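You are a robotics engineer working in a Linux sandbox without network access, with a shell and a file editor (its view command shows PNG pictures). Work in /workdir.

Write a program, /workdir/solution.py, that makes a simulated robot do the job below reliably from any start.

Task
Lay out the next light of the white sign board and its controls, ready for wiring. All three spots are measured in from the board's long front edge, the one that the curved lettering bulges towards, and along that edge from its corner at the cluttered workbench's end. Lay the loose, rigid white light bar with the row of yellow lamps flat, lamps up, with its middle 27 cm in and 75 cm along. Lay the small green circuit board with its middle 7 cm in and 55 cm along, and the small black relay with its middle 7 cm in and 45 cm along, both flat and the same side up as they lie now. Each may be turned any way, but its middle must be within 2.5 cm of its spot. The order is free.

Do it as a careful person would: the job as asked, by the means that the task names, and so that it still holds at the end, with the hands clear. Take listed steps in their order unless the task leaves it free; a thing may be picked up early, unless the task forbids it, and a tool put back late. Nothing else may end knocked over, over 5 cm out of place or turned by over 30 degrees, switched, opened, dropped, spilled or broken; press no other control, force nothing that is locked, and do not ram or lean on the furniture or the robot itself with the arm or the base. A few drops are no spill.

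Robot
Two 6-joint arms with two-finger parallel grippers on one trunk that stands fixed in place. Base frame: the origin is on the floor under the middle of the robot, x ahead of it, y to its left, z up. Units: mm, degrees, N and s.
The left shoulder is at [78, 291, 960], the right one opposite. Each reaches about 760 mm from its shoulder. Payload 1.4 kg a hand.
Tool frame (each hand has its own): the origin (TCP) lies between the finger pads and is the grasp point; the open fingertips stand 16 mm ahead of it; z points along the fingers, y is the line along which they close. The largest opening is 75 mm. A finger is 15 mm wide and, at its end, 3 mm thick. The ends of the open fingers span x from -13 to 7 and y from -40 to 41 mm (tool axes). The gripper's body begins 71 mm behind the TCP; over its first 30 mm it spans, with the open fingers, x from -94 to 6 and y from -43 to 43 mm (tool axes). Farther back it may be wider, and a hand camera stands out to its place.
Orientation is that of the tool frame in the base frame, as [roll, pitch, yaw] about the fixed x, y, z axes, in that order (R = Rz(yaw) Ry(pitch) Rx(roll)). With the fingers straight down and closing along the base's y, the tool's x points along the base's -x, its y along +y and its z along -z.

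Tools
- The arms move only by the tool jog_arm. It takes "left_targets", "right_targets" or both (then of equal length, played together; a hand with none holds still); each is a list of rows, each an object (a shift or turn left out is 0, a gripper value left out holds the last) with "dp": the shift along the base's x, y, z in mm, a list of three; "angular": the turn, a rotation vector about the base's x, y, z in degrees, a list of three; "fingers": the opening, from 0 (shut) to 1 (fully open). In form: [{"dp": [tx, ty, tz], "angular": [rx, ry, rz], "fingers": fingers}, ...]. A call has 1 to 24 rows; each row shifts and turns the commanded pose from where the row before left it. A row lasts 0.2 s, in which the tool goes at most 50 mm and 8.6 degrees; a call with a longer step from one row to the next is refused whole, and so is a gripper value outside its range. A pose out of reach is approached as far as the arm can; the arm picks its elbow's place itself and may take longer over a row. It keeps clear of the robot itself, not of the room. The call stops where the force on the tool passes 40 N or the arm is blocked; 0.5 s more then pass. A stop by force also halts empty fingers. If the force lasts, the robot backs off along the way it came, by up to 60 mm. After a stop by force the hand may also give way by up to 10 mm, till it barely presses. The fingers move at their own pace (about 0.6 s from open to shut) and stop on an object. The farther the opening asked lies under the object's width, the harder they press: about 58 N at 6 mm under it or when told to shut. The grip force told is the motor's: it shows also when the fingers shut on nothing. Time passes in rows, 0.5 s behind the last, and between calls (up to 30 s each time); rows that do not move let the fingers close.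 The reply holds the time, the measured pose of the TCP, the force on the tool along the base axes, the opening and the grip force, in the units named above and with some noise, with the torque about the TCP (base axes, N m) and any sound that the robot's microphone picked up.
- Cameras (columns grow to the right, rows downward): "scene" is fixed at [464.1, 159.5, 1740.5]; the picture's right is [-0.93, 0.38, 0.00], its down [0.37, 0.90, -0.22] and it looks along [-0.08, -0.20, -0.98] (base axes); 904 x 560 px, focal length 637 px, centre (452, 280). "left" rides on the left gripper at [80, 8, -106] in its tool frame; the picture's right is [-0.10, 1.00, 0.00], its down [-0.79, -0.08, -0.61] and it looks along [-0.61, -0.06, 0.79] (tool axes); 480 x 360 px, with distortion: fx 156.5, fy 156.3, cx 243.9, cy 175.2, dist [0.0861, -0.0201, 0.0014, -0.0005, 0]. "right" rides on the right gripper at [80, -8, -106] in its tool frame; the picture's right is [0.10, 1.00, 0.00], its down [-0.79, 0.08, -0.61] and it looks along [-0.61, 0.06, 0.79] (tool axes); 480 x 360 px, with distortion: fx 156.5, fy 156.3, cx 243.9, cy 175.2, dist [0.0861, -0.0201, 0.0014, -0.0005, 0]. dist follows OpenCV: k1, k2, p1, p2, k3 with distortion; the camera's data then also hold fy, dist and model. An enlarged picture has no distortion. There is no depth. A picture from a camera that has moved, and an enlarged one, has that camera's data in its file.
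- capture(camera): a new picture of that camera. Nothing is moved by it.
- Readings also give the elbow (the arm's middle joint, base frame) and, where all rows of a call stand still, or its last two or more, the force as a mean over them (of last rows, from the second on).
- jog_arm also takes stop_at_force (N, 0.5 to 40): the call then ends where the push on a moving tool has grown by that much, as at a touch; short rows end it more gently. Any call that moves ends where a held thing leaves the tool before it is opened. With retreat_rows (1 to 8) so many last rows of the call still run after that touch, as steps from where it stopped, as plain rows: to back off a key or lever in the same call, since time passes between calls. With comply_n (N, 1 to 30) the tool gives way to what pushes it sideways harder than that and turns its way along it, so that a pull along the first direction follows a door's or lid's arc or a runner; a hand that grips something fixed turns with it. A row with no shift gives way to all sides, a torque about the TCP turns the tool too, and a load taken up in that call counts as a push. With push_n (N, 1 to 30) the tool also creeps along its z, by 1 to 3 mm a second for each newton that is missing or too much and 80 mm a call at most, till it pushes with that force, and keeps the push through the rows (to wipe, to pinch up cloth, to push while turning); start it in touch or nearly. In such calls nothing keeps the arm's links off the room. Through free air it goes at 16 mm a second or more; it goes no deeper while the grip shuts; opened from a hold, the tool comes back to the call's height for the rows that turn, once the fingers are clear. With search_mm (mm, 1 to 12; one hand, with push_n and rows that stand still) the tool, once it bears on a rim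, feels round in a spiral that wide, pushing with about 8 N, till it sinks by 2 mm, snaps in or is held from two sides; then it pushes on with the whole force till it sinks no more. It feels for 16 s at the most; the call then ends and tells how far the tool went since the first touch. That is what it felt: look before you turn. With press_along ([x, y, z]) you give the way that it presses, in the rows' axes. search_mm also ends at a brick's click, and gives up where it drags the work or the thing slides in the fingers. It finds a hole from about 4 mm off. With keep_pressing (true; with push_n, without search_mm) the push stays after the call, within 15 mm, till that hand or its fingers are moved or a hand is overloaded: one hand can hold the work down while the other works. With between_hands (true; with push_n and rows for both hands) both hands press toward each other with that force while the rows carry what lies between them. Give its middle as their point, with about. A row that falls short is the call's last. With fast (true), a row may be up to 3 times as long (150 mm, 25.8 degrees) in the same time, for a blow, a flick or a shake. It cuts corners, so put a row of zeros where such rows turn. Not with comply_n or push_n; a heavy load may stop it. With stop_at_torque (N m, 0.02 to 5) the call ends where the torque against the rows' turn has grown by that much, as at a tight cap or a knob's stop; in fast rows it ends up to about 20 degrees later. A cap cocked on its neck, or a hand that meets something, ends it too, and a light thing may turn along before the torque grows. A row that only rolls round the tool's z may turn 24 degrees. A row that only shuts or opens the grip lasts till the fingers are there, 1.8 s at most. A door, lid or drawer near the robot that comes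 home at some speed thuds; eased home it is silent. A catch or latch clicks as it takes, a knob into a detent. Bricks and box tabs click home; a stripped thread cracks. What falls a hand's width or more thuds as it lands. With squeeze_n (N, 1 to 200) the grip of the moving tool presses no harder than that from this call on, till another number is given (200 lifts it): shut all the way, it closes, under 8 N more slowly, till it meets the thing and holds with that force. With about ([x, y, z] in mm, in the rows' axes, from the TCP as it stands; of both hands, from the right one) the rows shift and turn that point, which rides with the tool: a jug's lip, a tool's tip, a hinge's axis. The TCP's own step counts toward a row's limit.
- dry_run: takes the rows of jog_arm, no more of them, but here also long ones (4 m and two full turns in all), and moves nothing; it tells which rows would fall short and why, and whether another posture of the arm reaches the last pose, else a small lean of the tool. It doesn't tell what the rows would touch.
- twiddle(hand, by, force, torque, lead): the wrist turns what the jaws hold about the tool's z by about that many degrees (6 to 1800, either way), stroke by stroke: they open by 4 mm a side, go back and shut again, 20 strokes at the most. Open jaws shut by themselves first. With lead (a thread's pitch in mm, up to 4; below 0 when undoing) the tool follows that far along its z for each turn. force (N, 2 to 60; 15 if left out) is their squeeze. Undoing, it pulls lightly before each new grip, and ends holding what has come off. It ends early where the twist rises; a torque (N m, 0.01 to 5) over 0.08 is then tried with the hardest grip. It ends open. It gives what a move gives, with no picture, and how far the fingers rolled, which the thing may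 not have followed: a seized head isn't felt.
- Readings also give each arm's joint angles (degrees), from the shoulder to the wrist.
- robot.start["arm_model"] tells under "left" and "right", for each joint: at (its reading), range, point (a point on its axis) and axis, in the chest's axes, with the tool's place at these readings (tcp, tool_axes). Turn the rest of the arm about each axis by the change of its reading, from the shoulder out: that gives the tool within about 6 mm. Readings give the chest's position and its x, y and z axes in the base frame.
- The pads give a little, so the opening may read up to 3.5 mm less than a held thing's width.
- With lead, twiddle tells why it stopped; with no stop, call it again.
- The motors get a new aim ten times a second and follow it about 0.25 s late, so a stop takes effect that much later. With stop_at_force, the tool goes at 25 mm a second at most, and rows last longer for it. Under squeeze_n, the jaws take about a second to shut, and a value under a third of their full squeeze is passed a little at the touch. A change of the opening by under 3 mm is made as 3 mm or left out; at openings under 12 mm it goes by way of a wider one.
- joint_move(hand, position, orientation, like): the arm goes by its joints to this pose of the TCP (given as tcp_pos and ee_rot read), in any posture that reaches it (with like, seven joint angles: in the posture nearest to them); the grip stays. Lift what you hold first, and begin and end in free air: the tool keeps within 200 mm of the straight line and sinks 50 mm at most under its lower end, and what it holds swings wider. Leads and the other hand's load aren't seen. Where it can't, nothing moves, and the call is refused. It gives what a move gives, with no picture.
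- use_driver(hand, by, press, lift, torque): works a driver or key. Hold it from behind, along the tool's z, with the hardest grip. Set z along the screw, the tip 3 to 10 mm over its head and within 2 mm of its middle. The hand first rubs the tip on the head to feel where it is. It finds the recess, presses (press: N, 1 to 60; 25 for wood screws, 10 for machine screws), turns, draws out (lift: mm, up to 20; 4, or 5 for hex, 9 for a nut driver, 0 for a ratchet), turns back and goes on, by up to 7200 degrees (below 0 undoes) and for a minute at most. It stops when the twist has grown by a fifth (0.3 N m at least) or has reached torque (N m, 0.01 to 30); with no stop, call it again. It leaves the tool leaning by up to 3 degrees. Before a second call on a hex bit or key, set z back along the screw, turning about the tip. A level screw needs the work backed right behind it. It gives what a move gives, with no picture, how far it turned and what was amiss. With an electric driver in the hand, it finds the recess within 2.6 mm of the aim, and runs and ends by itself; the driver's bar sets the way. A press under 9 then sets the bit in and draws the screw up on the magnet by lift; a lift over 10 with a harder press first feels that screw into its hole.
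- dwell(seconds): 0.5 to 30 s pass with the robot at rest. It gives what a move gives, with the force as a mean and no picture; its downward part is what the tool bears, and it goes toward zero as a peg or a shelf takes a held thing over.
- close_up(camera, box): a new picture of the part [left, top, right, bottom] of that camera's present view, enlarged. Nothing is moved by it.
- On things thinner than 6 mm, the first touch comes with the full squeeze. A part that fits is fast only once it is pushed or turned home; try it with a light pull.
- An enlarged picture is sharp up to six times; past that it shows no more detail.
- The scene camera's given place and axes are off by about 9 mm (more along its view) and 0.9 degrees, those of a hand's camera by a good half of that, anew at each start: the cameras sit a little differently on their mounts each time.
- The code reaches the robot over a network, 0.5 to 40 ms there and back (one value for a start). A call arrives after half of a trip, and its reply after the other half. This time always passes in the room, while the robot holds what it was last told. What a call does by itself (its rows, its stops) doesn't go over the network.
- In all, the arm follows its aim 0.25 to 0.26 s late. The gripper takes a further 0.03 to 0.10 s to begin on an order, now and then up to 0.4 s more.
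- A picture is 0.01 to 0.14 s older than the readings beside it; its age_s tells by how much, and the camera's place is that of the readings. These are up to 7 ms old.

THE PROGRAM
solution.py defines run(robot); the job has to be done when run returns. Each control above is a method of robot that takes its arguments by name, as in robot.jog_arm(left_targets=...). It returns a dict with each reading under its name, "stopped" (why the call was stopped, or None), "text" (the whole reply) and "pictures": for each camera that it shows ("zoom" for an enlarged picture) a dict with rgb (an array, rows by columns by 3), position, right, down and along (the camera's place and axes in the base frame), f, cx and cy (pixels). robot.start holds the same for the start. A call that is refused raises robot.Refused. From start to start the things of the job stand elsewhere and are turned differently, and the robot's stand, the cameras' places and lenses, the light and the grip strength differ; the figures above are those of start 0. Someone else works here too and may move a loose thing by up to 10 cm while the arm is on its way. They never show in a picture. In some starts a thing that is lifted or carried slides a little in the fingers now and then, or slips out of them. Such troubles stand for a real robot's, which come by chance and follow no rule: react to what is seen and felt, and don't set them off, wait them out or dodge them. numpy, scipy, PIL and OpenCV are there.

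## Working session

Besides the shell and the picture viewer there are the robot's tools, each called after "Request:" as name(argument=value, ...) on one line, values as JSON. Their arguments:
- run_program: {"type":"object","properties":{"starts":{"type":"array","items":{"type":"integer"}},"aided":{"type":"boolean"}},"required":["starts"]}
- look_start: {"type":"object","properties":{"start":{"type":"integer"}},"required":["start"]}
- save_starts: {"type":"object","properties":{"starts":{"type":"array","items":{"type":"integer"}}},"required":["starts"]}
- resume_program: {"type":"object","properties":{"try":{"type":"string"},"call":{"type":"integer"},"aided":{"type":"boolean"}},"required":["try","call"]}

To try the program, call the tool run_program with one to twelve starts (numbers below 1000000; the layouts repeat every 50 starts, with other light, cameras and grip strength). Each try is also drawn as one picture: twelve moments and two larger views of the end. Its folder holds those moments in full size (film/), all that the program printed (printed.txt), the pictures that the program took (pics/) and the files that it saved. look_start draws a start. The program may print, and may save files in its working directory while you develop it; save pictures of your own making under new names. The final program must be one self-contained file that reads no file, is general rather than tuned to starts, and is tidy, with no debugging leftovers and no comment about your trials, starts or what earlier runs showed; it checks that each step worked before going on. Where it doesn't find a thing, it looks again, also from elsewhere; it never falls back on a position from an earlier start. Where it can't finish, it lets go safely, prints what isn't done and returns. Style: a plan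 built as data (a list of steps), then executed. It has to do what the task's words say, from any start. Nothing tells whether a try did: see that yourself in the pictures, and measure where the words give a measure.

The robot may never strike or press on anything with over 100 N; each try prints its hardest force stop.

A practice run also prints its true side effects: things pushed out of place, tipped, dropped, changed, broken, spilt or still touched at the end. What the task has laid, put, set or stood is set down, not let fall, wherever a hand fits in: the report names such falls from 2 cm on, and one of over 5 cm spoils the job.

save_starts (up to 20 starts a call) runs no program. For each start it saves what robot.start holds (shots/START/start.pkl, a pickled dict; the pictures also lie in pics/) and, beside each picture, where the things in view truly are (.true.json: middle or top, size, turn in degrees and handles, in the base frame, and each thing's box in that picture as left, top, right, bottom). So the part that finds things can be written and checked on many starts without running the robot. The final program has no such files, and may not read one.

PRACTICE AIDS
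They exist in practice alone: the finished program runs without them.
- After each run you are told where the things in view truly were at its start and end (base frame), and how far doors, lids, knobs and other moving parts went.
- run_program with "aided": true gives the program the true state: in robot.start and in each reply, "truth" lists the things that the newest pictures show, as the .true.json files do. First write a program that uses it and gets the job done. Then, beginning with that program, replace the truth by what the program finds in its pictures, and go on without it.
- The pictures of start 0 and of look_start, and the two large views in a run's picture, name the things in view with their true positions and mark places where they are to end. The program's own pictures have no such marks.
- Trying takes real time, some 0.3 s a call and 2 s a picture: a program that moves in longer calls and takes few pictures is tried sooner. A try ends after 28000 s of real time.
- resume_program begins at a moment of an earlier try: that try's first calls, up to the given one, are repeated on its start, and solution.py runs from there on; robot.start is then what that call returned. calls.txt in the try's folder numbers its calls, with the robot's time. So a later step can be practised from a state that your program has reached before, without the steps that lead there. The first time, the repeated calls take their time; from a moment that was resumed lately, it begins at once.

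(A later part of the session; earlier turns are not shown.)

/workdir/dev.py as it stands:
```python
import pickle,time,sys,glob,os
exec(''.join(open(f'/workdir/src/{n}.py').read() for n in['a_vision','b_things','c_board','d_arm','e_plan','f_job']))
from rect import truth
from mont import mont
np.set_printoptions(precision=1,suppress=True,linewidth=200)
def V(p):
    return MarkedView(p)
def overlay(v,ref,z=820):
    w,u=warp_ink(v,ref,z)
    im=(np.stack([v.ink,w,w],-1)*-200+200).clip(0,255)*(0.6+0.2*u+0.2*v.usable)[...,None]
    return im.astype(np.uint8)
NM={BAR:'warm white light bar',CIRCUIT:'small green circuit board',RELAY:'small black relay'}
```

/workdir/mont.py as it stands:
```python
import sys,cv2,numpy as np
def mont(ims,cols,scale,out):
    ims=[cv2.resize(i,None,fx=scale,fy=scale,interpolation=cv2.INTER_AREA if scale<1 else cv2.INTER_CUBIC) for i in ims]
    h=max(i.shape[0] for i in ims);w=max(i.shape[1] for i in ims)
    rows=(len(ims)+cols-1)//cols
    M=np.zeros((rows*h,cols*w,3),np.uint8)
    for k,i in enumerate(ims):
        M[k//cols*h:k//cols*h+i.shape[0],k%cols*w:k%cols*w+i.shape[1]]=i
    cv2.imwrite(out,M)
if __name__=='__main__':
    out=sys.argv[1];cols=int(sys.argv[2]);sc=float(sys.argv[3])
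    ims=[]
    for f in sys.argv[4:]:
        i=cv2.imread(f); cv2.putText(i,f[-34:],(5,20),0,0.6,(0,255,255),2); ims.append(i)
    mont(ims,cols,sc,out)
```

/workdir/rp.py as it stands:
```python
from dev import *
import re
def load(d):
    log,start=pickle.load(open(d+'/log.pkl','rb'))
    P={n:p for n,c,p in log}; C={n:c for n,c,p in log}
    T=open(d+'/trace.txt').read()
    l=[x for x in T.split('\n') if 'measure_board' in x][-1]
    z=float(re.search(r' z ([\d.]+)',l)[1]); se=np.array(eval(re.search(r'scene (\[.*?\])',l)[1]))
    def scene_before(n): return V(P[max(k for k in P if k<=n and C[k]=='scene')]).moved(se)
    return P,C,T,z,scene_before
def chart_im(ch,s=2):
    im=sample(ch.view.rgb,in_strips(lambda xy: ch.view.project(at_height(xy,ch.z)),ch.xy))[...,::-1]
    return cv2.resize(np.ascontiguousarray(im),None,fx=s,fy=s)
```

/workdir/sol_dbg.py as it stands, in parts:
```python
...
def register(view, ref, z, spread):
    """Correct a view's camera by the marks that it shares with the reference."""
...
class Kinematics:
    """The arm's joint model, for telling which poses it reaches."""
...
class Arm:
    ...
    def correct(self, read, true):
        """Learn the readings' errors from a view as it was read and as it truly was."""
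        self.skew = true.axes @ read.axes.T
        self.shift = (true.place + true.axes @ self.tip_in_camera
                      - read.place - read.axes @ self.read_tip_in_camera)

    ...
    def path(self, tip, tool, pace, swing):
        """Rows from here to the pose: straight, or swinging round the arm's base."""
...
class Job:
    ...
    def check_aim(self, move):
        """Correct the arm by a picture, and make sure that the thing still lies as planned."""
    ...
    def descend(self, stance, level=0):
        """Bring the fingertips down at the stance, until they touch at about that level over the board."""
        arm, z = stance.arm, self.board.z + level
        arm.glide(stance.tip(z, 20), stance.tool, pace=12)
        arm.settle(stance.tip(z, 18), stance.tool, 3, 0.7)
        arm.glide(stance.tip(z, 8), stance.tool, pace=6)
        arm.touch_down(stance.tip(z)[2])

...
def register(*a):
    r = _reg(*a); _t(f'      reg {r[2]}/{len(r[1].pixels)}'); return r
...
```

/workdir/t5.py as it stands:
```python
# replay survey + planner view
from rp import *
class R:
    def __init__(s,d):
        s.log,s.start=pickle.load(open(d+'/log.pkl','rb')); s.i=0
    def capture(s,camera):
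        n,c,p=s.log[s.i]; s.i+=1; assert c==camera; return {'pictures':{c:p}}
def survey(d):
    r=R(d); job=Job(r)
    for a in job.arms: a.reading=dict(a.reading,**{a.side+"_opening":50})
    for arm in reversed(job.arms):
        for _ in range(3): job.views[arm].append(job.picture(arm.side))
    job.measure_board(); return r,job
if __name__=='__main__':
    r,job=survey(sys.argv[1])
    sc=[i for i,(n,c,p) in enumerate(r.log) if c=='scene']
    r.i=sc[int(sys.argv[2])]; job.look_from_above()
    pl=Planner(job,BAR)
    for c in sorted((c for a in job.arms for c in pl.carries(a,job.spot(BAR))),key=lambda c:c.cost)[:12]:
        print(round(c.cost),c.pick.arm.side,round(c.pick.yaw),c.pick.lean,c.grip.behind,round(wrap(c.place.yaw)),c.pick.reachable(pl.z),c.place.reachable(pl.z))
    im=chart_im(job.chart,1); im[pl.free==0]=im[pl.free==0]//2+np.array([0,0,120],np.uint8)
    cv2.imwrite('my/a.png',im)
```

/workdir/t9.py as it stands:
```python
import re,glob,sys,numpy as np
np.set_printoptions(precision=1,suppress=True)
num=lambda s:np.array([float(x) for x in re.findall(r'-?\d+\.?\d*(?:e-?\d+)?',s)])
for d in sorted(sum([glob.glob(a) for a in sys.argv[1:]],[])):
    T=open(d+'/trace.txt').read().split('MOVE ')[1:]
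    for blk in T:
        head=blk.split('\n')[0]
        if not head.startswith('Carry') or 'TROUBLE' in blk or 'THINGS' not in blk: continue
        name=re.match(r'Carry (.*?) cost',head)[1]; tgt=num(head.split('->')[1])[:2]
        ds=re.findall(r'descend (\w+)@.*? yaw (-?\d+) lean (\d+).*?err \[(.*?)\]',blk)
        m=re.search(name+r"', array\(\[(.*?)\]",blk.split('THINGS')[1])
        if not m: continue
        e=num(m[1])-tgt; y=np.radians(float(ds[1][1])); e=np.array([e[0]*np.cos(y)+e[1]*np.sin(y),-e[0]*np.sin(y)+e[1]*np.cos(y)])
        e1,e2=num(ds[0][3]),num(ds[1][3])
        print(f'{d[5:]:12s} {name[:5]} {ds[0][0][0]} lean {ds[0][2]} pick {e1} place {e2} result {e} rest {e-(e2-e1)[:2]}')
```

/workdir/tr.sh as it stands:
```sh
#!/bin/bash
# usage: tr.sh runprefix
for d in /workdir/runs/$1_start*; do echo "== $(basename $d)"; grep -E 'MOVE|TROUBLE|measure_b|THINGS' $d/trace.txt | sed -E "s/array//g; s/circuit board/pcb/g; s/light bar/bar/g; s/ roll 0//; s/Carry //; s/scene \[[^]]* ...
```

```bash
cd /workdir && python3 t9.py 'runs/00[78]_start*' | sed 's/  */ /g' | sort -k3,3 -k2,2 | sort -s -k2,2 | awk '{$1=substr($1,10)}1'
```

```text
1 circu l lean 46 pick [ 3. -1. 0.7] place [ 7.9 -1. 0.8] result [ 3.9 -0. ] rest [-1. -0.]
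13 circu l lean 28 pick [-1.6 0.1 1.5] place [ 3.7 -1.3 0.8] result [ 4.7 -2.8] rest [-0.6 -1.4]
3 circu l lean 25 pick [-0.5 -1.6 1.5] place [ 2.8 -1. 1.4] result [ 3.8 -1.4] rest [ 0.5 -2. ]
6 circu l lean 28 pick [-1. 0.3 1.8] place [ 3. -1.2 1.2] result [ 4. -1.3] rest [-0. 0.2]
64 circu l lean 25 pick [-1.9 0.7 2.2] place [ 4.6 -0.5 0.8] result [ 5.6 -0.7] rest [-0.9 0.5]
9 circu l lean 25 pick [ 0.5 -0.1 1.8] place [ 6. -1.1 2.1] result [3.2 0.5] rest [-2.3 1.5]
14 circu l lean 22 pick [-2.9 0.1 2.4] place [ 4.7 -0.1 2.5] result [7.7 1. ] rest [0.1 1.2]
15 circu l lean 25 pick [ 1.6 -0.7 1.6] place [ 0.8 -0.3 1.6] result [-0.9 -2.3] rest [-0.1 -2.7]
18 circu l lean 37 pick [-0.7 -0.6 1.5] place [ 5.5 -0.4 1.8] result [ 6.3 -0.6] rest [ 0.1 -0.8]
19 circu l lean 34 pick [ 0.2 -0.2 0. ] place [ 5. -0.2 -0.5] result [ 4.3 -1.4] rest [-0.5 -1.4]
54 circu l lean 19 pick [2. 0. 1.9] place [ 3.9 -0.8 3.3] result [-0.2 -2.2] rest [-2.1 -1.4]
57 circu l lean 40 pick [ 4.5 -2.1 1.6] place [ 7.2 -0.8 0.8] result [3.3 0.1] rest [ 0.6 -1.2]
11 circu r lean 10 pick [0.4 1.7 2.7] place [1.4 1.3 2.1] result [1.6 1.2] rest [0.6 1.6]
12 circu r lean 28 pick [ 1.3 -1. 3. ] place [ 2.7 -0.1 1. ] result [-0.6 0. ] rest [-2. -0.9]
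5 circu r lean 16 pick [ 1.2 -1.3 1.7] place [1.5 0. 1.2] result [1.8 0.2] rest [ 1.5 -1.1]
8 circu r lean 46 pick [ 1.8 -1.5 2.3] place [7.3 0.7 1.4] result [3.4 2.2] rest [-2.1 0. ]
10 circu r lean 10 pick [0.7 0.4 1.3] place [3.1 0.1 1. ] result [1. 0.9] rest [-1.4 1.2]
16 circu r lean 16 pick [0.8 1. 1.4] place [0. 0.2 1.6] result [-3.7 0.5] rest [-2.9 1.3]
17 circu r lean 40 pick [-2.4 0.5 2.7] place [5.1 0.1 1.9] result [ 7.8 -2.3] rest [ 0.3 -1.9]
52 circu r lean 37 pick [2.4 1. 0.7] place [3.9 0.1 1.6] result [ 1.2 -0. ] rest [-0.3 0.9]
1 light l lean 43 pick [-0.3 -0.2 0.5] place [1.6 0.6 1.2] result [3.8 1.5] rest [1.9 0.7]
11 light l lean 22 pick [1. 0.4 1.2] place [ 1.3 -0. 3.1] result [-1.7 -1.3] rest [-2. -0.9]
12 light l lean 16 pick [-0.7 0.8 1.4] place [2.8 1.1 2.7] result [2.3 0.3] rest [-1.2 -0. ]
13 light l lean 34 pick [ 0.9 0.6 -0.1] place [0.2 0.8 1.4] result [-1.7 0.6] rest [-1. 0.4]
3 light l lean 19 pick [0.3 0.9 1.1] place [1. 0.8 2.2] result [ 0.4 -0.2] rest [-0.3 -0.1]
5 light l lean 37 pick [ 0.3 -1.1 1.1] place [3.2 3.5 1.3] result [2.8 3.2] rest [-0.1 -1.4]
6 light l lean 34 pick [3.1 4.2 1.2] place [2.5 2.6 2.3] result [-2. 3.6] rest [-1.4 5.2]
64 light l lean 19 pick [-0.1 0. 0.4] place [-0. -0.5 3.8] result [ 1.7 -1.3] rest [ 1.6 -0.8]
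8 light l lean 13 pick [-0.6 0. 1.9] place [ 3.2 2.7 -1.8] result [6.7 5.8] rest [2.9 3.1]
9 light l lean 22 pick [1.4 1.3 3. ] place [0. 0.8 2.6] result [-1.2 2.4] rest [0.2 2.9]
10 light l lean 13 pick [0.8 1.4 1.6] place [-0.9 -1.5 1.9] result [-2.7 -1.1] rest [-1. 1.8]
14 light l lean 25 pick [2. 1.6 1.9] place [1.5 1.3 3.6] result [ 3. -0.7] rest [ 3.5 -0.4]
15 light l lean 37 pick [0. 0. 0.8] place [-0.1 -0.9 1.3] result [ 1.2 -0.6] rest [1.3 0.3]
16 light l lean 31 pick [ 0.4 -0.9 1.6] place [0.2 0.8 3.2] result [0.6 0.2] rest [ 0.8 -1.5]
18 light l lean 34 pick [-0.6 0.2 1.7] place [-0.6 -1.1 1.8] result [-1.3 -3.2] rest [-1.3 -1.9]
19 light l lean 28 pick [ 0.7 -0.4 0.1] place [1.3 1.9 1. ] result [0.2 0.7] rest [-0.4 -1.6]
52 light l lean 43 pick [ 0.2 -0.2 0.8] place [2.4 1.1 2.5] result [0.5 0.3] rest [-1.7 -1. ]
54 light l lean 28 pick [-0.7 1.4 1.2] place [1. 0.6 3.9] result [ 2.2 -1.7] rest [ 0.5 -0.9]
57 light l lean 43 pick [ 0.4 -2.2 1.4] place [0.7 0.4 1.9] result [-0.4 2.8] rest [-0.7 0.2]
6 relay l lean 43 pick [1.7 0.7 2. ] place [ 8.1 -0.5 8.9] result [1.6 1.2] rest [-4.8 2.4]
64 relay l lean 31 pick [-2.4 -1. 1.8] place [ 5.4 -1.2 1.4] result [ 6.7 -0.4] rest [-1.1 -0.2]
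14 relay l lean 31 pick [ 0.7 -0.8 3.1] place [ 7.4 -1.2 1.8] result [ 5.1 -1.1] rest [-1.6 -0.7]
17 relay l lean 46 pick [ 3.8 -1.4 1.4] place [ 5.3 -0.1 1.4] result [-0.8 -5.9] rest [-2.3 -7.2]
19 relay l lean 49 pick [4.2 1.5 0.7] place [ 3.7 -0. 3.9] result [-1.2 -0.3] rest [-0.7 1.2]
1 relay r lean 10 pick [0.7 1.8 3.4] place [1.6 0.4 2.5] result [ 4.2 -1. ] rest [3.3 0.4]
11 relay r lean 46 pick [-0.8 1.2 1.8] place [ 9. -0.7 -0.3] result [ 7.7 -4. ] rest [-2.1 -2.1]
12 relay r lean 10 pick [1.2 0.1 1.8] place [ 1.8 -0.1 4.8] result [-0.7 -1.6] rest [-1.3 -1.4]
13 relay r lean 22 pick [1.5 3.4 1.7] place [ 2.4 -0.1 3.9] result [ 1.3 -0.1] rest [0.4 3.4]
3 relay r lean 10 pick [2. 2.1 0.2] place [1.6 0.3 2.6] result [-1.9 0.8] rest [-1.5 2.6]
5 relay r lean 40 pick [0.9 2. 3.2] place [6.8 0.4 1.7] result [3.6 2.2] rest [-2.3 3.8]
8 relay r lean 37 pick [-0.6 -0.3 1.6] place [ 4.3 -1.1 0.1] result [5.7 1.4] rest [0.8 2.2]
9 relay r lean 10 pick [-0.3 0.9 2. ] place [4.8 1. 6.4] result [0.8 1.8] rest [-4.3 1.7]
10 relay r lean 46 pick [0.9 0.6 0.4] place [ 6.2 -0.5 -3.6] result [4.6 3.5] rest [-0.7 4.6]
15 relay r lean 10 pick [-0.2 0.5 1.3] place [ 2.9 -1.1 1.3] result [ 1.7 -0. ] rest [-1.4 1.6]
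16 relay r lean 34 pick [ 2.7 -3.6 1.7] place [ 1.2 -0.5 1.6] result [-0.2 -1.8] rest [ 1.3 -4.9]
18 relay r lean 28 pick [-0.6 -0. -2.9] place [ 8.7 -0. 4.3] result [3.8 0.4] rest [-5.5 0.4]
52 relay r lean 49 pick [ 3.1 -0.3 0.2] place [ 2.5 0.1 -1.7] result [-5.2 -2.8] rest [-4.6 -3.2]
54 relay r lean 49 pick [ 5.2 -0.2 1.8] place [ 6.2 1.6 -0.3] result [0.8 4.4] rest [-0.2 2.6]
57 relay r lean 28 pick [ 3.1 -0.2 1.4] place [4.3 0.1 1.4] result [-1.4 2.9] rest [-2.6 2.6]
```

```bash
cd /workdir && ./tr.sh 008 150 | grep -A14 -E 'start18|start57' | cut -c1-150; awk '/^MOVE/{n++} n==1' runs/008_start18/trace.txt | head -60 | cut -c1-190
```

```text
== 008_start18
 18 measure_board [ 326.5 -672.8] -0.25 z 818.69  tips [ -7.8  -3.3  11.5  -1.    4.3 -10.5]
MOVE relay cost 38 right@[ 633.1 -160.4] yaw -6 lean 28 -> [ 398.5 -223.1] 103  2.0s
MOVE pcb cost 81 left@[671.6  12.4] yaw -17 lean 49 -> [ 398.9 -123.1] 59  1.7s
   TROUBLE the pcb is not in the fingers
MOVE pcb cost 77 left@[660.4  27.6] yaw -2 lean 49 -> [ 398.9 -123.1] 49  1.7s
   TROUBLE the pcb is not in the fingers
MOVE pcb cost 63 left@[651.9  43.7] yaw -65 lean 49 -> [ 398.9 -123.1] 119  1.7s
   TROUBLE the pcb is not where it was
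MOVE pcb cost 75 left@[651.9  43.7] yaw 5 lean 49 -> [ 398.9 -123.1] 49  1.8s
   TROUBLE the pcb is not in the fingers
MOVE pcb cost 51 left@[640.9  58.3] yaw -64 lean 46 -> [ 398.9 -123.1] 129  2.5s
   TROUBLE the pcb is not where it was
MOVE pcb cost 77 left@[640.9  58.4] yaw 16 lean 49 -> [ 398.9 -123.1] 49  2.8s
   TROUBLE the pcb is not in the fingers
--
== 008_start57
 18 measure_board [ 375.  -608.5] -0.30 z 820.79  tips [-6.2 -3.5  0.8  6.1  3.9 -3. ]
MOVE relay cost 56 right@[ 608.  -137.5] yaw 28 lean 28 -> [ 447.3 -158.9] 20  1.6s
MOVE Drag pcb cost 57 right@[697.9 -14.6] yaw 24 lean 56 roll 90 -> [598.4 -59.1] 72  1.0s
   TROUBLE the right arm stopped in row 22 (right hand): the arm was blocked (hand on something outside); the commanded pose is now the measured one
MOVE pcb cost 66 left@[643.8 -36.1] yaw -30 lean 49 -> [447.8 -58.9] 57  1.2s
   TROUBLE the pcb is not in the fingers
MOVE pcb cost 45 left@[597.3 -24.1] yaw -15 lean 40 -> [447.8 -58.9] -43  1.4s
MOVE bar cost 75 left@[490.1 288.7] yaw 90 lean 43 -> [648.8 140.1] -60  0.9s
MOVE Carry relay cost 38 right@[ 633.1 -160.4] yaw -6 lean 28 roll 0 -> [ 398.5 -223.1] 103  2.0s
      . 20 right 3 [0 0 0] [234.7, -521.3, 984.2] [-179.7, 9.6, 144.8] 46.9 [2.8, -2.6, 1.6]
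      . 21 right 24 [351.6 296.8 -57.3] [584.9, -226.7, 931.9] [177.9, 29.1, 174.8] 46.9 [-9.0, -1.9, -2.8]
      . 22 right 4 [ 17.7  77.7 -12.3] [604.3, -148.0, 919.5] [177.2, 30.8, 177.7] 46.9 [-13.5, -4.4, -2.6]
 22 hover right@[ 633.1 -160.4] yaw -6 lean 28 roll 0 80 | err [-24.3  -8.   79.9] [ 0.1 -0.1 -0.2] op 46.9 0.1
      reg 84/92
 23 check_aim relay | h 77.4 op 46.9 0.1 shift [ -0.4 -18.   -6.1] skew [-0.4  3.  -5. ]
      . 24 right 2 [ 21.7   4.2 -37.4] [625.6, -144.8, 878.9] [179.1, 30.6, 178.5] 46.9 [1.2, 0.5, 0.4]
 24 hover right@[ 633.1 -160.4] yaw -6 lean 28 roll 0 40 | err [-5.6 -2.9 36.8] [ 0.2  0.4 -0.3] op 46.9 0.1
      reg 76/84
 25 check_aim relay | h 29.6 op 46.9 0.1 shift [ -6.  -19.4 -13.3] skew [-0.8  4.1 -5.2]
      . 26 right 2 [11.   3.6 -9.7] [634.3, -141.4, 869.8] [179.2, 31.7, 178.9] 46.9 [-11.0, -3.2, -0.8]
      . 27 right 1 [ 1.9  0.2 -2.1] [638.8, -140.4, 870.6] [179.0, 32.6, 179.0] 46.9 [-11.7, -3.0, -0.5]
      . 28 right 1 [-1.7 -0.6 -2.7] [636.0, -141.8, 860.1] [179.4, 31.5, 179.1] 46.9 [11.2, 3.3, 0.3]
      . 29 right 1 [0.5 0.5 5.7] [634.5, -141.9, 858.7] [179.2, 31.2, 179.1] 46.9 [9.9, 2.9, 0.6]
      . 30 right 1 [1.7 0.6 6.8] [637.8, -140.4, 868.4] [178.8, 32.4, 178.9] 46.9 [10.2, 3.7, 1.1]
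      . 31 right 2 [ -1.2  -0.8 -11.2] [636.2, -141.2, 861.8] [178.9, 32.2, 178.9] 46.9 [-4.8, -2.3, -0.5]
      . 32 right 1 [ 0  0 -4] [636.5, -141.0, 856.9] [178.9, 32.1, 179.0] 46.9 [7.0, 1.6, 0.6]
      . 33 right 1 [ 0  0 -4] [634.0, -141.0, 846.8] [179.2, 31.4, 179.2] 46.9 [-0.6, -0.6, -1.7]
      . 34 right 1 [ 0  0 -4] [636.1, -141.0, 846.8] [179.0, 32.0, 179.0] 46.9 [12.3, 3.2, 1.3]
      . 35 right 1 [ 0  0 -4] [636.0, -141.1, 846.3] [179.0, 32.1, 179.0] 46.9 [9.1, 3.6, 1.8]
 35 descend right@[ 633.1 -160.4] yaw -6 lean 28 roll 0 | err [-0.6 -0.  -2.9] [-0.1 -0.   0.1] op 46.9 0.7
      . 36 right 4 [0 0 0] [638.9, -140.3, 849.7] [178.5, 33.1, 178.8] 23.2 [12.9, 3.5, 1.9]
 36 pinch relay | h 0.5 op 23.2 16.2
      . 37 right 4 [-2.3 -0.9 26.5] [634.4, -141.1, 878.7] [178.9, 32.1, 179.0] 23.2 [-13.0, -3.9, -2.2]
 37 lift relay | h 29.5 op 23.2 16.0
      . 38 right 6 [-107.   -30.2   -1.1] [528.8, -169.5, 871.7] [179.9, 31.6, -172.5] 23.2 [5.7, 3.5, -0.6]
      . 39 right 6 [-108.6  -30.1    3.9] [418.5, -200.8, 875.2] [-179.9, 31.2, -163.7] 23.2 [5.4, 1.8, -0.2]
      . 40 right 1 [-16.5  -3.6   1. ] [401.7, -204.7, 875.8] [-179.5, 32.4, -161.7] 23.2 [5.6, 2.3, 0.2]
 40 transport relay | h 26.6 op 23.2 16.2
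      reg 21/22
 41 correct_arm right | h 33.1 op 23.2 16.2 shift [ -2.3 -15.5  -6.8] skew [-0.4  3.4 -5. ]
      . 42 right 2 [ -3.2  -3.5 -13. ] [401.5, -206.6, 869.6] [-179.4, 33.0, -161.7] 23.2 [-0.8, 1.8, 2.5]
      . 43 right 1 [-2.4 -1.3 -7.1] [397.7, -208.7, 860.0] [-179.6, 31.2, -162.0] 23.2 [-4.7, -0.1, 0.1]
      . 44 right 2 [ 0.8  0.5 -9.2] [399.7, -208.4, 852.9] [-179.6, 31.6, -162.0] 23.2 [-0.8, 0.4, 2.5]
      . 45 right 1 [ 0  0 -4] [398.8, -208.4, 847.9] [-179.6, 31.4, -162.0] 23.2 [0.0, 0.8, 2.6]
      . 46 right 1 [ 0  0 -4] [401.7, -207.5, 847.6] [-179.6, 32.2, -162.0] 23.2 [-0.1, 0.0, 3.5]
      . 47 right 1 [ 0  0 -4] [403.9, -206.9, 847.4] [-179.5, 32.8, -161.9] 23.2 [0.7, 1.2, 6.4]
      . 48 right 1 [ 0  0 -4] [406.4, -206.5, 847.0] [-179.4, 33.6, -161.9] 23.2 [-2.9, 0.8, 8.2]
 48 descend right@[ 398.5 -223.1] yaw 13 lean 28 roll 0 | err [ 8.7 -0.   4.3] [ 0.  -2.2  0. ] op 23.2 16.4
      . 49 right 3 [0 0 0] [403.7, -206.7, 843.7] [-179.6, 33.3, -161.9] 48.1 [-4.8, -0.2, 4.5]
 49 release relay | h 1.0 op 48.1 0.2
      . 50 right 3 [ 0.  0. 30.] [395.3, -208.6, 857.7] [-179.7, 30.6, -161.9] 48.1 [0.2, -0.6, -3.4]
      . 51 right 5 [-18.4  -4.2  66. ] [378.2, -213.1, 924.4] [-179.2, 33.1, -161.6] 48.1 [-0.8, -1.0, -1.3]
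      . 52 right 14 [-143.3 -293.6   69.2] [234.7, -506.7, 998.1] [178.1, 13.4, 149.3] 48.1 [-1.6, 3.1, -2.0]
 52 withdraw right | h 155.5 op 48.1 0.1
53 THINGS [('relay', array([ 402.1, -221.9]), 105, 3.8), ('circuit board', array([671.6,  12.4]), 93, 304.5), ('light bar', array([395.5, 200. ]), 90, 238.9)]
```

```bash
cd /workdir && awk '/^MOVE/{n++} n==2' runs/008_start18/trace.txt | head -30 | cut -c1-170; echo; awk '/^MOVE/{n++} n==3' runs/008_start57/trace.txt | head -28 | cut -c1-170; grep -h measure_board runs/00[78]*/trace.txt | sed 's/.*tips//' 
```

```text
MOVE Carry circuit board cost 81 left@[671.6  12.4] yaw -17 lean 49 roll 0 -> [ 398.9 -123.1] 59  1.7s
      . 54 left 3 [0 0 0] [236.4, 521.2, 983.3] [179.7, 10.1, -144.9] 63.0 [1.8, 0.7, 0.4]
      . 55 left 24 [ 344.1 -211.4  -46.6] [576.5, 309.5, 939.4] [174.0, 35.5, 178.8] 63.0 [-6.1, 0.4, -2.4]
      . 56 left 12 [  64.9 -274.   -27.3] [644.1, 35.5, 916.4] [174.7, 49.3, 161.9] 63.0 [4.4, -1.9, 0.9]
      . 57 left 1 [-2.2 -0.  -3.4] [643.4, 36.0, 911.5] [174.7, 49.2, 162.1] 63.0 [2.4, -1.5, 1.5]
 57 hover left@[671.6  12.4] yaw -17 lean 49 roll 0 80 | err [-25.3   5.1  79.4] [-0.1 -0.4 -0. ] op 63.0 0.1
      reg 47/53
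 58 check_aim circuit board | h 77.1 op 63.0 0.1 shift [-0.4 -4.  -0. ] skew [-1.4  0.6 -4.1]
      . 59 left 2 [ 16.1 -16.1 -37.1] [657.1, 21.9, 874.8] [177.1, 48.7, 165.4] 63.0 [-10.9, 5.8, -0.2]
 59 hover left@[671.6  12.4] yaw -17 lean 49 roll 0 40 | err [-8.5  2.1 40.3] [0.4 0.5 0.1] op 63.0 0.0
      reg 53/61
 60 check_aim circuit board | h 40.3 op 63.0 0.0 shift [-1.  -2.7 -0. ] skew [-1.3  0.5 -4.1]
      . 61 left 2 [  8.1  -5.6 -20.3] [666.8, 16.2, 855.5] [177.6, 49.3, 165.8] 63.0 [-13.9, 7.7, 0.4]
      . 62 left 1 [-1.3  0.1 -2.4] [667.4, 15.6, 853.1] [177.8, 49.7, 166.0] 63.0 [1.5, -0.6, 1.3]
      . 63 left 2 [ -2.2   0.7 -10.6] [665.4, 15.6, 845.6] [178.1, 49.3, 165.8] 63.0 [3.4, -0.7, 0.3]
      . 64 left 1 [ 0  0 -4] [665.5, 15.0, 843.8] [178.1, 49.3, 165.8] 63.0 [-3.3, 1.7, 3.9]
      . 65 left 1 [ 0  0 -4] [665.0, 16.0, 836.3] [178.0, 49.1, 165.8] 63.0 [-7.2, 4.1, 1.2]
      . 66 left 1 [ 0  0 -4] [665.6, 14.8, 836.5] [178.2, 49.4, 165.9] 63.0 [0.5, 0.7, 1.4]
      . 67 left 1 [ 0  0 -4] [666.6, 14.4, 836.1] [178.3, 49.8, 166.0] 63.0 [0.0, 0.1, 1.8]
 67 descend left@[671.6  12.4] yaw -17 lean 49 roll 0 | err [ 2.1 -1.5  1.7] [-0.3 -0.7 -0.1] op 63.0 0.1
      . 68 left 4 [0 0 0] [669.8, 12.5, 835.9] [178.7, 50.7, 166.4] 0.0 [-2.9, 2.4, 1.3]
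   TROUBLE the circuit board is not in the fingers
 68 pinch circuit board | h 1.6 op 0.0 34.2
      . 69 left 3 [0 0 0] [669.0, 9.3, 836.0] [179.7, 50.8, 166.9] 19.9 [-0.5, 0.5, 1.1]
      . 70 left 3 [ 0.  0. 30.] [661.2, 13.9, 840.5] [178.4, 47.6, 165.9] 19.9 [-3.1, 1.2, -2.0]
      . 71 left 6 [-17.    7.3  75.5] [647.4, 20.9, 917.7] [179.8, 51.0, 166.9] 19.9 [2.9, -2.4, -1.9]
      . 72 left 24 [-213.3  454.6   45.7] [436.3, 475.7, 969.9] [176.5, 26.1, -160.3] 19.9 [4.2, 0.4, 1.3]
      . 73 left 10 [-202.2   49.2   16.9] [233.5, 526.5, 988.7] [179.1, 11.2, -141.0] 19.9 [3.2, 2.1, 1.2]
      . 74 right 1 [ 0.2 -0.  -4.5] [235.1, -507.9, 997.3] [178.1, 13.3, 149.5] 48.1 [-0.5, -0.8, 2.4]
75 THINGS [('relay', array([ 402.1, -221.8]), 105, 3.9), ('circuit board', array([660.4,  27.6]), 98, 301.8), ('light bar', array([395.5, 200. ]), 90, 238.9)]

MOVE Carry circuit board cost 66 left@[643.8 -36.1] yaw -30 lean 49 roll 0 -> [447.8 -58.9] 57  1.2s
      . 78 left 3 [0 0 0] [234.8, 523.4, 983.4] [178.9, 9.6, -145.4] 60.9 [0.2, -0.5, 0.8]
      . 79 left 24 [ 333.9 -217.8  -43.9] [564.4, 307.2, 940.1] [177.4, 33.0, 171.7] 60.9 [-8.0, 0.8, -2.8]
      . 80 left 14 [  51.4 -323.1  -27.6] [619.1, -16.3, 916.4] [179.8, 48.2, 148.8] 60.9 [-7.2, 4.3, -1.0]
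      . 81 left 1 [-2.7  0.3 -3.1] [618.3, -16.3, 913.7] [179.9, 48.1, 149.1] 60.9 [8.9, -3.6, 2.8]
 81 hover left@[643.8 -36.1] yaw -30 lean 49 roll 0 80 | err [-25.    0.8  81.3] [ 0.  -0.5 -0.1] op 60.9 0.2
      reg 88/95
 82 check_aim circuit board | h 81.8 op 60.9 0.2 shift [-3.4  0.5  4.8] skew [-0.7 -0.8  0.2]
      . 83 left 2 [ 17.8 -13.9 -41.8] [632.8, -27.3, 869.7] [-180.0, 47.0, 149.9] 60.9 [0.8, 0.4, 0.1]
      . 84 left 1 [ 2.7 -2.3  1.8] [637.7, -31.0, 873.3] [-179.9, 48.1, 149.8] 60.9 [-5.5, 3.2, -0.8]
 84 hover left@[643.8 -36.1] yaw -30 lean 49 roll 0 40 | err [-3.7  0.  41.4] [-0.3 -0.2  0.2] op 60.9 0.0
      reg 68/75
 85 check_aim circuit board | h 40.9 op 60.9 0.0 shift [-3.7  0.9  4.3] skew [-0.7 -0.9  0.3]
      . 86 left 2 [  3.6  -2.4 -20.9] [640.4, -32.9, 851.7] [179.9, 47.5, 149.7] 60.9 [-7.1, 4.9, 0.7]
      . 87 left 2 [  0.9  -0.5 -11.3] [644.7, -35.3, 846.4] [179.5, 48.9, 149.1] 60.9 [-3.2, 1.6, 1.6]
      . 88 left 1 [ 0  0 -4] [644.1, -35.1, 840.7] [179.5, 48.8, 149.1] 60.9 [2.0, -0.8, 2.3]
      . 89 left 1 [ 0  0 -4] [644.0, -35.0, 836.9] [179.5, 48.6, 149.1] 60.9 [-4.7, 2.9, 0.9]
      . 90 left 1 [ 0  0 -4] [644.3, -35.3, 833.2] [179.5, 48.7, 149.1] 60.9 [-4.0, 2.4, 1.0]
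      . 91 left 1 [ 0  0 -4] [645.9, -36.0, 833.1] [179.5, 49.2, 149.0] 60.9 [-1.0, 1.5, 2.1]
      . 92 left 1 [ 0  0 -4] [646.5, -36.5, 832.7] [179.4, 49.5, 149.0] 60.9 [0.6, 0.4, 3.1]
 92 descend left@[643.8 -36.1] yaw -30 lean 49 roll 0 | err [6.5 0.  0.5] [ 0.3 -1.6 -0. ] op 60.9 0.3
      . 93 left 4 [0 0 0] [648.7, -36.4, 832.2] [178.9, 50.1, 148.7] 0.0 [-4.2, 3.1, 2.9]
   TROUBLE the circuit board is not in the fingers
 93 pinch circuit board | h 0.0 op 0.0 18.3
      . 94 left 3 [0 0 0] [648.1, -37.8, 832.5] [179.4, 50.2, 148.8] 19.9 [3.2, -1.8, 2.5]
      . 95 left 3 [ 0.  0. 30.] [642.2, -34.3, 833.9] [179.5, 47.8, 148.8] 19.9 [-3.2, 1.7, -1.6]
      . 96 left 6 [-17.9  10.2  78.6] [626.9, -25.1, 915.7] [179.4, 50.1, 148.8] 19.9 [11.0, -7.4, 0.7]
      . 97 left 24 [-175.9  479.9   43. ] [451.2, 453.8, 963.1] [177.5, 24.7, -170.4] 19.9 [-1.7, -2.0, -1.4]
 [-2.  -1.1 -8.6 -2.1  5.6 -4.4]
 [ 1.7  0.6  5.4  2.5 -1.1 -8.5]
 [ 8.1  5.7 -3.1 -9.7 -0.6  9.1]
 [-3.1  1.7 -0.6  0.1 -6.3 -9.8]
 [-1.4 -0.9  1.4  3.4  0.9 -9.6]
 [ 0.3 -3.   0.3 -5.6 -4.3  2.2]
 [-2.1  0.8 -0.5 -3.  -1.9 -5.2]
 [-1.9 -5.6 -6.9 -2.7 -0.3  7.6]
 [-4.1 -1.4  3.1 -0.1  0.7  0.5]
 [-3.3  1.5  2.6 10.   2.4 -7.6]
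 [-6.   1.2  5.1  6.2  0.6 -0.6]
 [-1.9  5.4 -5.  -4.  -9.6  6.2]
 [-16.3  -2.2   7.6   1.7  -1.8  -3.9]
 [-4.3  1.8 -1.9  1.5 -3.9 -5. ]
 [-1.4  0.5 -1.2 -0.8 -5.3 -1.1]
 [ -7.8  -3.3  11.5  -1.    4.3 -10.5]
 [-4.7 -2.9 -4.2  0.4 -2.5  5.3]
 [ 4.3 -1.5 -5.1 -3.7  2.6  3.2]
 [-4.6  5.   2.9 -2.6  3.4  1.1]
 [-6.2 -3.5  0.8  6.1  3.9 -3. ]
```

```bash
cd /workdir && ./tr.sh 008 150 | grep -A9 -E 'start17' | cut -c1-150; grep -n -B24 -m1 'does not get' runs/008_start17/trace.txt | cut -c1-170; python3 - <<'E'
from dev import *
st=pickle.load(open('shots/0/start.pkl','rb')); k=Kinematics(st,'left')
print(k.points,k.axes,k.limits,k.rest,k.length,k.wrist_in_tool)
E
```

```text
== 008_start17
 18 measure_board [ 321.7 -667.6] -0.37 z 817.37  tips [-1.4  0.5 -1.2 -0.8 -5.3 -1.1]
MOVE pcb cost 44 right@[605.1  35.3] yaw 48 lean 40 -> [ 395.3 -118. ] 28  3.1s
MOVE relay cost 51 left@[645.6 -21.5] yaw -23 lean 46 -> [ 394.6 -218. ] 33  1.6s
MOVE bar cost 42 left@[380.1 227.8] yaw -90 lean 28 -> [596.6  80.7] 113  1.1s
   TROUBLE the left arm does not get to its place
   TROUBLE the left arm does not get to its place
MOVE bar cost 72 left@[610.3  75.4] yaw -68 lean 40 -> [596.6  80.7] 143  0.6s
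   TROUBLE the left hand stands on something
   TROUBLE the left arm does not get to its place
172-      . 127 left 1 [ 6.3 -4.3  5.5] [602.7, 79.1, 870.0] [175.1, 29.7, 110.9] 13.3 [0.4, 0.1, -2.1]
173-      . 128 left 2 [ 7.9 -4.8 -3.1] [606.1, 77.5, 871.1] [174.5, 30.4, 111.1] 13.3 [-0.1, -0.5, -0.9]
174-      . 129 left 1 [ 0  0 -4] [607.8, 76.8, 869.6] [174.3, 30.6, 111.0] 13.3 [-0.5, 0.3, -2.5]
175-      . 130 left 1 [ 0  0 -4] [605.9, 77.3, 872.0] [173.9, 30.9, 110.9] 13.3 [-2.3, 0.7, 0.7]
176-      . 131 left 1 [ 0  0 -4] [607.3, 77.0, 860.1] [174.4, 30.5, 111.0] 13.3 [-8.9, 1.9, -8.1]
177-      . 132 left 1 [ 0  0 -4] [609.5, 75.6, 864.9] [173.6, 31.1, 110.6] 13.3 [10.1, -2.4, 4.3]
178-      . 133 left 1 [ 0  0 -4] [610.7, 75.5, 866.0] [173.3, 31.4, 110.4] 13.3 [6.9, -1.5, 3.3]
179-133 descend left@[596.6  80.7] yaw -67 lean 28 roll 0 | err [-0.8  0.8  7.2] [ 1.  -0.9  0.3] op 13.3 16.4
180-      . 134 left 3 [0 0 0] [610.9, 75.9, 864.8] [173.3, 31.3, 110.5] 34.0 [0.1, 1.0, -0.5]
181-134 release light bar | h 6.0 op 34.0 0.2
182-      . 135 left 3 [ 0.  0. 30.] [612.7, 73.6, 891.3] [171.9, 32.5, 109.6] 34.0 [0.0, 0.2, -1.5]
183-      . 136 left 5 [-27.3  12.6  53.5] [579.9, 85.7, 927.0] [175.6, 29.8, 111.5] 34.0 [-4.6, 1.5, -6.4]
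184-      . 137 left 24 [-251.8  414.    69.9] [581.6, 99.8, 934.7] [175.7, 29.7, 113.2] 34.0 [-3.6, 0.1, -2.7]
185-      . 138 left 24 [-268.6  404.8   65.8] [583.6, 109.6, 940.7] [175.7, 30.0, 114.9] 34.0 [2.8, -0.6, 0.6]
186-      . 139 left 24 [-271.3  395.5   60.6] [582.9, 118.5, 938.4] [176.5, 29.0, 116.2] 34.0 [-7.8, 1.5, -6.9]
187-      . 140 left 24 [-285.8  390.3   64.9] [584.4, 127.6, 939.6] [176.8, 28.9, 117.6] 34.0 [-5.8, 1.5, -5.4]
188-      . 141 left 24 [-287.8  381.5   63.8] [584.3, 134.8, 942.1] [177.0, 28.5, 118.7] 34.0 [-6.0, 0.6, -5.8]
189-      . 142 left 24 [-288.2  374.4   61.6] [586.1, 144.3, 951.8] [176.6, 29.2, 120.0] 34.0 [6.8, -1.1, 3.9]
190-      . 143 left 24 [-305.4  367.8   55. ] [586.5, 152.4, 956.1] [176.4, 29.2, 121.1] 34.0 [6.5, -1.9, 5.2]
191-      . 144 left 24 [-306.2  359.9   51. ] [585.4, 160.8, 948.8] [177.7, 28.1, 122.7] 34.0 [-3.8, 0.2, -3.2]
192-      . 145 left 24 [-321.   353.2   60. ] [586.0, 165.0, 955.1] [177.0, 28.5, 123.0] 34.0 [3.7, -2.4, 1.8]
193-      . 146 left 24 [-321.6  349.1   54. ] [586.4, 170.0, 959.7] [176.9, 28.6, 123.7] 34.0 [4.8, -1.1, 4.0]
194-      . 147 left 24 [-322.1  344.1   49.6] [586.1, 174.3, 961.0] [176.9, 28.5, 124.2] 34.0 [6.1, -1.1, 4.5]
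195-      . 148 left 24 [-322.   339.9   48.3] [585.9, 179.5, 952.3] [178.0, 27.5, 125.3] 34.0 [-2.5, 0.4, -2.4]
196:   TROUBLE the left arm does not get to its place
[[  60.2  300.   919.1]
 [  77.9  290.8  960. ]
 [ 115.3  271.4 1220.6]
 [ 339.   155.2 1226. ]
 [ 374.4  136.9 1152.1]
 [ 339.6  155.2 1116.7]] [[ 0.   0.  -1. ]
 [ 0.5  0.9  0. ]
 [ 0.5  0.9  0. ]
 [ 0.5  0.9  0. ]
 [ 0.9 -0.5  0. ]
 [-0.  -0.   1. ]] [[-148.  173.]
 [ -88.  118.]
 [   2.  175.]
 [ -88.   88.]
 [   2.  178.]
 [-118.  118.]] [27.4  9.2 93.4 77.2 90.4 27.4] 516.1639825230759 [ -51.2    0.4 -256.4]
```

```bash
cd /workdir && cat > t10.py <<'E'
# registration priors judged by the height at which the fingertips then touched
from t5 import *
from multiprocessing import Pool
num=lambda s:np.array([float(x) for x in re.findall(r'-?\d+\.?\d*(?:e-?\d+)?',s)])
def corrected(arm,view):
    o=copy.copy(view); o.axes=arm.skew@view.axes
    o.place=view.place+view.axes@arm.read_tip_in_camera+arm.shift-o.axes@arm.tip_in_camera
    return o
VAR={'A':(5,1.5,5,1.5),'B':(6,2,2,0.6),'C':(3,1,1,0.3)}
def one(d):
    if not os.path.exists(d+'/log.pkl'): return []
    r,job=survey(d); P,C,T,z,sb=load(d); out=[]
    arms={k:{a.side:copy.copy(a) for a in job.arms} for k in VAR}
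    last=None; first=True
    for l in T.split('\n'):
        if l.startswith('MOVE'): first=True; head=l
        m=re.match(r'\s*(\d+) (check_aim|correct_arm).*shift \[(.*?)\]',l)
        if m:
            n=int(m[1]); v=V(P[n]); sc=sb(n); res={}
            for k,(a,b,c,e) in VAR.items():
                arm=arms[k][C[n]]; big=first or m[2]=='correct_arm'
                t,ma,g=register(corrected(arm,v),sc,z,np.repeat((a,b) if big else (c,e),3))
                if g>=max(15,0.6*len(ma.pixels)): arm.correct(v,t)
                res[k]=arm.shift-num(m[3])
            last=(res,g,m[2]); first=False
        m=re.match(r'\s*(\d+) descend.*roll 0 \| err \[(.*?)\]',l)
        if m and last: out.append((d[5:],int(m[1]),last[2],head.split()[2],last[1],num(m[2])[2],last[0]))
    return out
with Pool(2) as p: R=sum(p.map(one,sorted(sum([glob.glob(a) for a in sys.argv[1:]],[]))),[])
pickle.dump(R,open('my/t10.pkl','wb'))
for kind in ('check_aim','correct_arm'):
    S=[x for x in R if x[2]==kind]; h=np.array([x[5] for x in S])
    print(kind,len(S),'old',h.mean().round(2),h.std().round(2),{k:(lambda v:(v.mean().round(2),v.std().round(2)))(h+[x[6][k][2] for x in S]) for k in VAR})
for x in R:
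    if abs(x[5]-1.6)>3 or any(abs(x[5]+v[2]-1.6)>3 or np.abs(v[:2]).max()>3 for v in x[6].values()): print(*x[:6],*x[6].values())
E
time OMP_NUM_THREADS=1 python3 t10.py 'runs/00[78]_start*'
```

```text
check_aim 73 old 3.09 12.61 {'A': (np.float64(3.09), np.float64(12.6)), 'B': (np.float64(3.09), np.float64(12.6)), 'C': (np.float64(3.1), np.float64(12.59))}
correct_arm 60 old 1.96 1.94 {'A': (np.float64(1.88), np.float64(1.93)), 'B': (np.float64(1.87), np.float64(1.95)), 'C': (np.float64(1.93), np.float64(2.2))}
007_start12 55 correct_arm relay 31 4.8 [-0.5 -0.3 -3.2] [-0.5 -0.3 -3.2] [-0.6 -0.4 -3.2]
007_start6 47 correct_arm relay 12 8.9 [ 0.  -0.3 -0. ] [-0.  -0.3  0. ] [-0.  -0.2  0. ]
007_start8 141 correct_arm light 76 -1.8 [ 0.2 -0.1 -0. ] [ 0.2 -0.2 -0.1] [ 0.2 -0.1 -0.1]
007_start9 47 correct_arm relay 24 6.4 [-0.3  0.   0.4] [-0.3  0.1  0.2] [-0.3  0.1  0.3]
008_start10 81 correct_arm relay 0 -3.6 [ 0.1 -0.1  0. ] [ 0.1 -0.1  0. ] [ 0.1 -0.   0. ]
008_start16 74 correct_arm relay 14 1.6 [ 0.4 -1.6 -0.3] [ 3.4 -3.6 -1.8] [ 3.4 -3.6 -1.8]
008_start17 93 correct_arm relay 26 1.4 [-5.2  2.4  1.9] [-5.3  2.4  2. ] [-4.2  1.5  0.6]
008_start17 133 correct_arm light 18 7.2 [0.1 0.1 0. ] [ 0.1 -0.1 -0.1] [7.3 2.  4.2]
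008_start17 245 check_aim light 110 109.3 [ 0.1 -0.  -0.1] [ 0.1 -0.  -0.1] [ 0.  -0.  -0.1]
008_start18 35 check_aim relay 79 -2.9 [ 0.2 -0.  -0.1] [ 0.2 -0.  -0.1] [ 0.2 -0.  -0. ]
008_start19 69 check_aim relay 62 11.6 [ 0.1  0.2 -0.1] [ 0.1  0.3 -0.1] [-0.1  0.3 -0.3]
008_start52 191 correct_arm relay 0 -1.7 [-0.1 -0.1  0. ] [-0.1 -0.1  0. ] [-0.1 -0.1  0. ]
real	5m41.927s
user	10m54.940s
sys	0m2.229s
```

```bash
cd /workdir && awk '$1=="." && $2>=56 && $2<=70 || ($1+0>=56 && $1+0<=70)' runs/008_start19/trace.txt | cut -c1-170; ls runs/008_start19/pics | sed -n 20,40p | tr '\n' ' '; awk '$1=="." && $2>=40 && $2<=48 || ($1+0>=38 && $1+0<=49)' runs/007_start6/trace.txt | cut -c1-170
```

```text
56 THINGS [('relay', array([635.7, -30.1]), 128, 270.1), ('circuit board', array([402.7, -67.5]), 132, 4.5), ('light bar', array([486.6, 293.4]), 90, 194.0)]
      . 57 right 3 [0 0 0] [237.1, -521.8, 982.6] [-179.5, 10.3, 145.0] 47.1 [0.4, -0.6, -0.5]
      . 58 right 24 [336.1 256.  -52.8] [570.5, -265.4, 933.1] [179.2, 30.8, -163.4] 47.1 [2.5, -0.4, 2.0]
      . 59 right 10 [ 35.5 215.8 -23.8] [606.1, -51.1, 909.4] [178.2, 39.8, -144.7] 47.1 [-7.3, -3.2, -0.5]
 59 hover right@[635.7 -30.1] yaw 38 lean 43 roll 0 80 | err [-27.6   4.7  80.1] [-0.  -0.2  0. ] op 47.1 0.1
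 60 check_aim relay | h 83.9 op 47.1 0.1 shift [-1.2 -0.1  9. ] skew [ 0.2 -3.9  0.9]
      . 61 right 2 [ 22.3  15.4 -44. ] [632.2, -35.4, 866.5] [177.6, 40.0, -145.0] 47.1 [12.5, 4.1, 1.3]
 61 hover right@[635.7 -30.1] yaw 38 lean 43 roll 0 40 | err [-2.1 -1.  41.1] [-0.3 -0.2 -0.1] op 47.1 0.1
 62 check_aim relay | h 50.1 op 47.1 0.1 shift [ 3.9  0.8 18. ] skew [ 0.7 -5.2  0.7]
      . 63 right 3 [ -3.5   1.3 -29.9] [628.7, -33.8, 840.7] [176.6, 38.6, -145.4] 47.1 [-0.9, -0.5, 1.4]
      . 64 right 1 [-0.  -0.3 -4.9] [627.9, -33.8, 835.5] [176.6, 38.6, -145.4] 47.1 [-9.4, -3.8, 1.9]
      . 65 right 2 [  0.8  -0.3 -10.9] [630.0, -33.8, 828.9] [176.6, 38.8, -145.3] 47.1 [-8.9, -3.6, 1.7]
      . 66 right 1 [ 0  0 -4] [630.0, -34.0, 828.8] [176.6, 38.8, -145.3] 47.1 [-3.5, -0.5, 3.6]
      . 67 right 1 [ 0  0 -4] [630.0, -34.0, 828.7] [176.7, 38.8, -145.3] 47.1 [-3.1, -1.7, 4.1]
      . 68 right 1 [ 0  0 -4] [631.4, -33.3, 828.4] [176.8, 39.2, -145.2] 47.1 [-1.4, -0.5, 4.8]
      . 69 right 1 [ 0  0 -4] [631.4, -33.6, 828.1] [176.8, 39.3, -145.2] 46.8 [-1.6, -0.2, 7.3]
 69 descend right@[635.7 -30.1] yaw 38 lean 43 roll 0 | err [ 2.7 -1.3 11.6] [-0.1 -0.9 -0. ] op 46.8 0.0
 69 pinch relay | h 11.6 op 46.8 0.0
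      . 70 left 1 [ 0.1  0.2 -0.1] [229.9, 517.3, 989.7] [-178.5, 11.0, -147.3] 40.0 [1.0, 0.0, 0.2]
023_scene.png 024_scene.json 024_scene.png 030_left.json 030_left.png 032_left.json 032_left.png 050_left.json 050_left.png 068_scene.json 068_scene.png 073_right.json 073_right.png 075_right.json 075_right.png 091_scene.json 091_scene.png 097_left.json 097_left.png 100_left.json 100_left.png  38 correct_arm left | h 27.2 op 23.0 18.9 shift [ 2.8  1.4 -4.3] skew [ 2.3 -0.1 -0.6]
      . 40 left 1 [-0.5  1.  -5.2] [390.5, -209.7, 860.9] [-178.0, 45.4, 125.6] 23.0 [3.1, -3.4, 0.1]
      . 41 left 1 [-0.2  0.  -2.7] [389.7, -209.0, 859.8] [-178.1, 45.1, 125.5] 23.0 [-2.0, 2.9, 0.0]
      . 42 left 3 [  0.6  -0.6 -12.3] [390.7, -210.3, 855.0] [-178.1, 45.2, 125.2] 23.0 [-1.9, 2.0, 0.9]
      . 43 left 1 [ 0  0 -4] [391.2, -212.0, 853.4] [-178.1, 45.5, 125.2] 23.0 [-1.0, 0.9, 2.2]
      . 44 left 1 [ 0  0 -4] [391.9, -212.3, 851.1] [-178.1, 45.7, 125.2] 23.0 [-0.9, 1.8, 1.4]
      . 45 left 1 [ 0  0 -4] [392.4, -213.1, 848.6] [-178.1, 45.8, 125.2] 23.0 [-1.0, 0.5, 1.7]
      . 46 left 1 [ 0  0 -4] [392.9, -214.6, 848.4] [-178.1, 46.3, 125.2] 23.0 [0.1, 0.0, 1.6]
      . 47 left 1 [ 0  0 -4] [394.0, -216.2, 848.1] [-178.0, 46.9, 125.3] 23.0 [-0.3, 0.9, 3.3]
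 47 descend left@[ 396.3 -213.7] yaw -57 lean 43 roll 0 | err [ 8.1 -0.5  8.9] [-0.  -2.1  0. ] op 23.0 19.0
      . 48 left 3 [0 0 0] [394.0, -215.4, 845.1] [-178.1, 46.6, 125.1] 44.1 [-1.8, 1.3, 3.1]
 48 release relay | h 5.8 op 44.1 0.1
```

```bash
cd /workdir && cat > t11.py <<'E'
from rp import *
num=lambda s:np.array([float(x) for x in re.findall(r'-?\d+\.?\d*(?:e-?\d+)?',s)])
R=[]
for d in sorted(glob.glob('runs/00[78]_start*')):
    if not os.path.exists(d+'/log.pkl'): continue
    P,C,T,z,sb=load(d); st=pickle.load(open(d+'/log.pkl','rb'))[1]; off={}
    for s in('left','right'):
        tool=Rotation.from_euler('xyz',st[s+'_ee_rot'],degrees=True).as_matrix(); off[s]=tool.T@(np.array(st['pictures'][s]['position'])-st[s+'_tcp_pos'])
    J={int(m[1]):m for m in re.finditer(r'\. (\d+) (left|right) (\d+) \[(.*?)\] \[(.*?)\] \[(.*?)\]',T)}
    S={int(m[1]):num(m[2]) for m in re.finditer(r'(\d+) check_aim.*shift \[(.*?)\]',T)}
    ks=sorted(S)
    for a,b in zip(ks,ks[1:]):
        if b-a<7 and b-1 in J:
            m=J[b-1]; cam=num(m[5])+Rotation.from_euler('xyz',num(m[6]),degrees=True).as_matrix()@off[m[2]]
            R.append((abs((S[b]-S[a])[2]),d[5:],b,'rows',m[3],'dshift',S[b]-S[a],'moved since',P[b]['position']-cam,'age',P[b].get('age_s')))
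R.sort(key=lambda r:-r[0])
for r in R[:14]+R[-6:]: print(*r[1:])
E
python3 t11.py
```

```text
008_start52 118 rows 2 dshift [ 6.3 -0.8 21.7] moved since [-1.2 -0.1 -0.2] age 0.014
008_start19 62 rows 2 dshift [5.1 0.9 9. ] moved since [ 1.3  0.1 -0.3] age 0.025
008_start18 25 rows 2 dshift [-5.6 -1.4 -7.2] moved since [-0.3 -0.1 -0.7] age 0.041
008_start18 141 rows 2 dshift [3.2 1.2 3.4] moved since [-0.2 -0.5  0.2] age 0.043
007_start12 71 rows 1 dshift [-0.8 -0.2  1.6] moved since [-0.1  1.1  0.4] age 0.022
008_start15 88 rows 2 dshift [ 1.5 -1.2  1.5] moved since [ 0.3 -1.  -0.2] age 0.053
007_start3 26 rows 1 dshift [-3.4 -1.7 -1.4] moved since [-0.9 -1.2 -1.5] age 0.044
007_start9 59 rows 1 dshift [-1.3 -0.9 -1.4] moved since [ 0.2 -0.  -0.3] age 0.055
008_start16 25 rows 2 dshift [-0.4 -1.7 -1.3] moved since [-0.3 -0.3 -0.3] age 0.108
008_start52 141 rows 1 dshift [-1.3 -0.6 -1.2] moved since [-1.7 -0.2 -0.6] age 0.04
008_start18 217 rows 2 dshift [ 2.4 -1.  -1.2] moved since [-0.7  0.4  0. ] age 0.045
008_start18 153 rows 2 dshift [-0.1 -1.7  1.2] moved since [ 0.7 -0.2  0.1] age 0.043
008_start10 56 rows 2 dshift [-0.7 -1.7 -1.1] moved since [-0.  -0.9 -0.8] age 0.032
008_start18 108 rows 1 dshift [ 0.2 -0.4 -1.1] moved since [-0.2 -0.3  0.3] age 0.05
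008_start18 121 rows 1 dshift [-0.5 -1.2  0.1] moved since [ 0.4 -0.2 -0.1] age 0.04
008_start54 24 rows 2 dshift [ 0.6 -0.8  0.1] moved since [-0.2 -0.7  0.2] age 0.119
008_start57 106 rows 2 dshift [-1.1 -0.9  0.1] moved since [ 0.4 -0.2  0.3] age 0.042
007_start64 59 rows 2 dshift [-0.3  0.7  0. ] moved since [ 0.6 -0.2  0.2] age 0.045
007_start64 91 rows 2 dshift [ 0.  -1.2  0. ] moved since [-0.1 -0.8 -0. ] age 0.039
008_start18 60 rows 2 dshift [-0.6  1.3  0. ] moved since [ 0.5 -0.1  0.4] age 0.048
```

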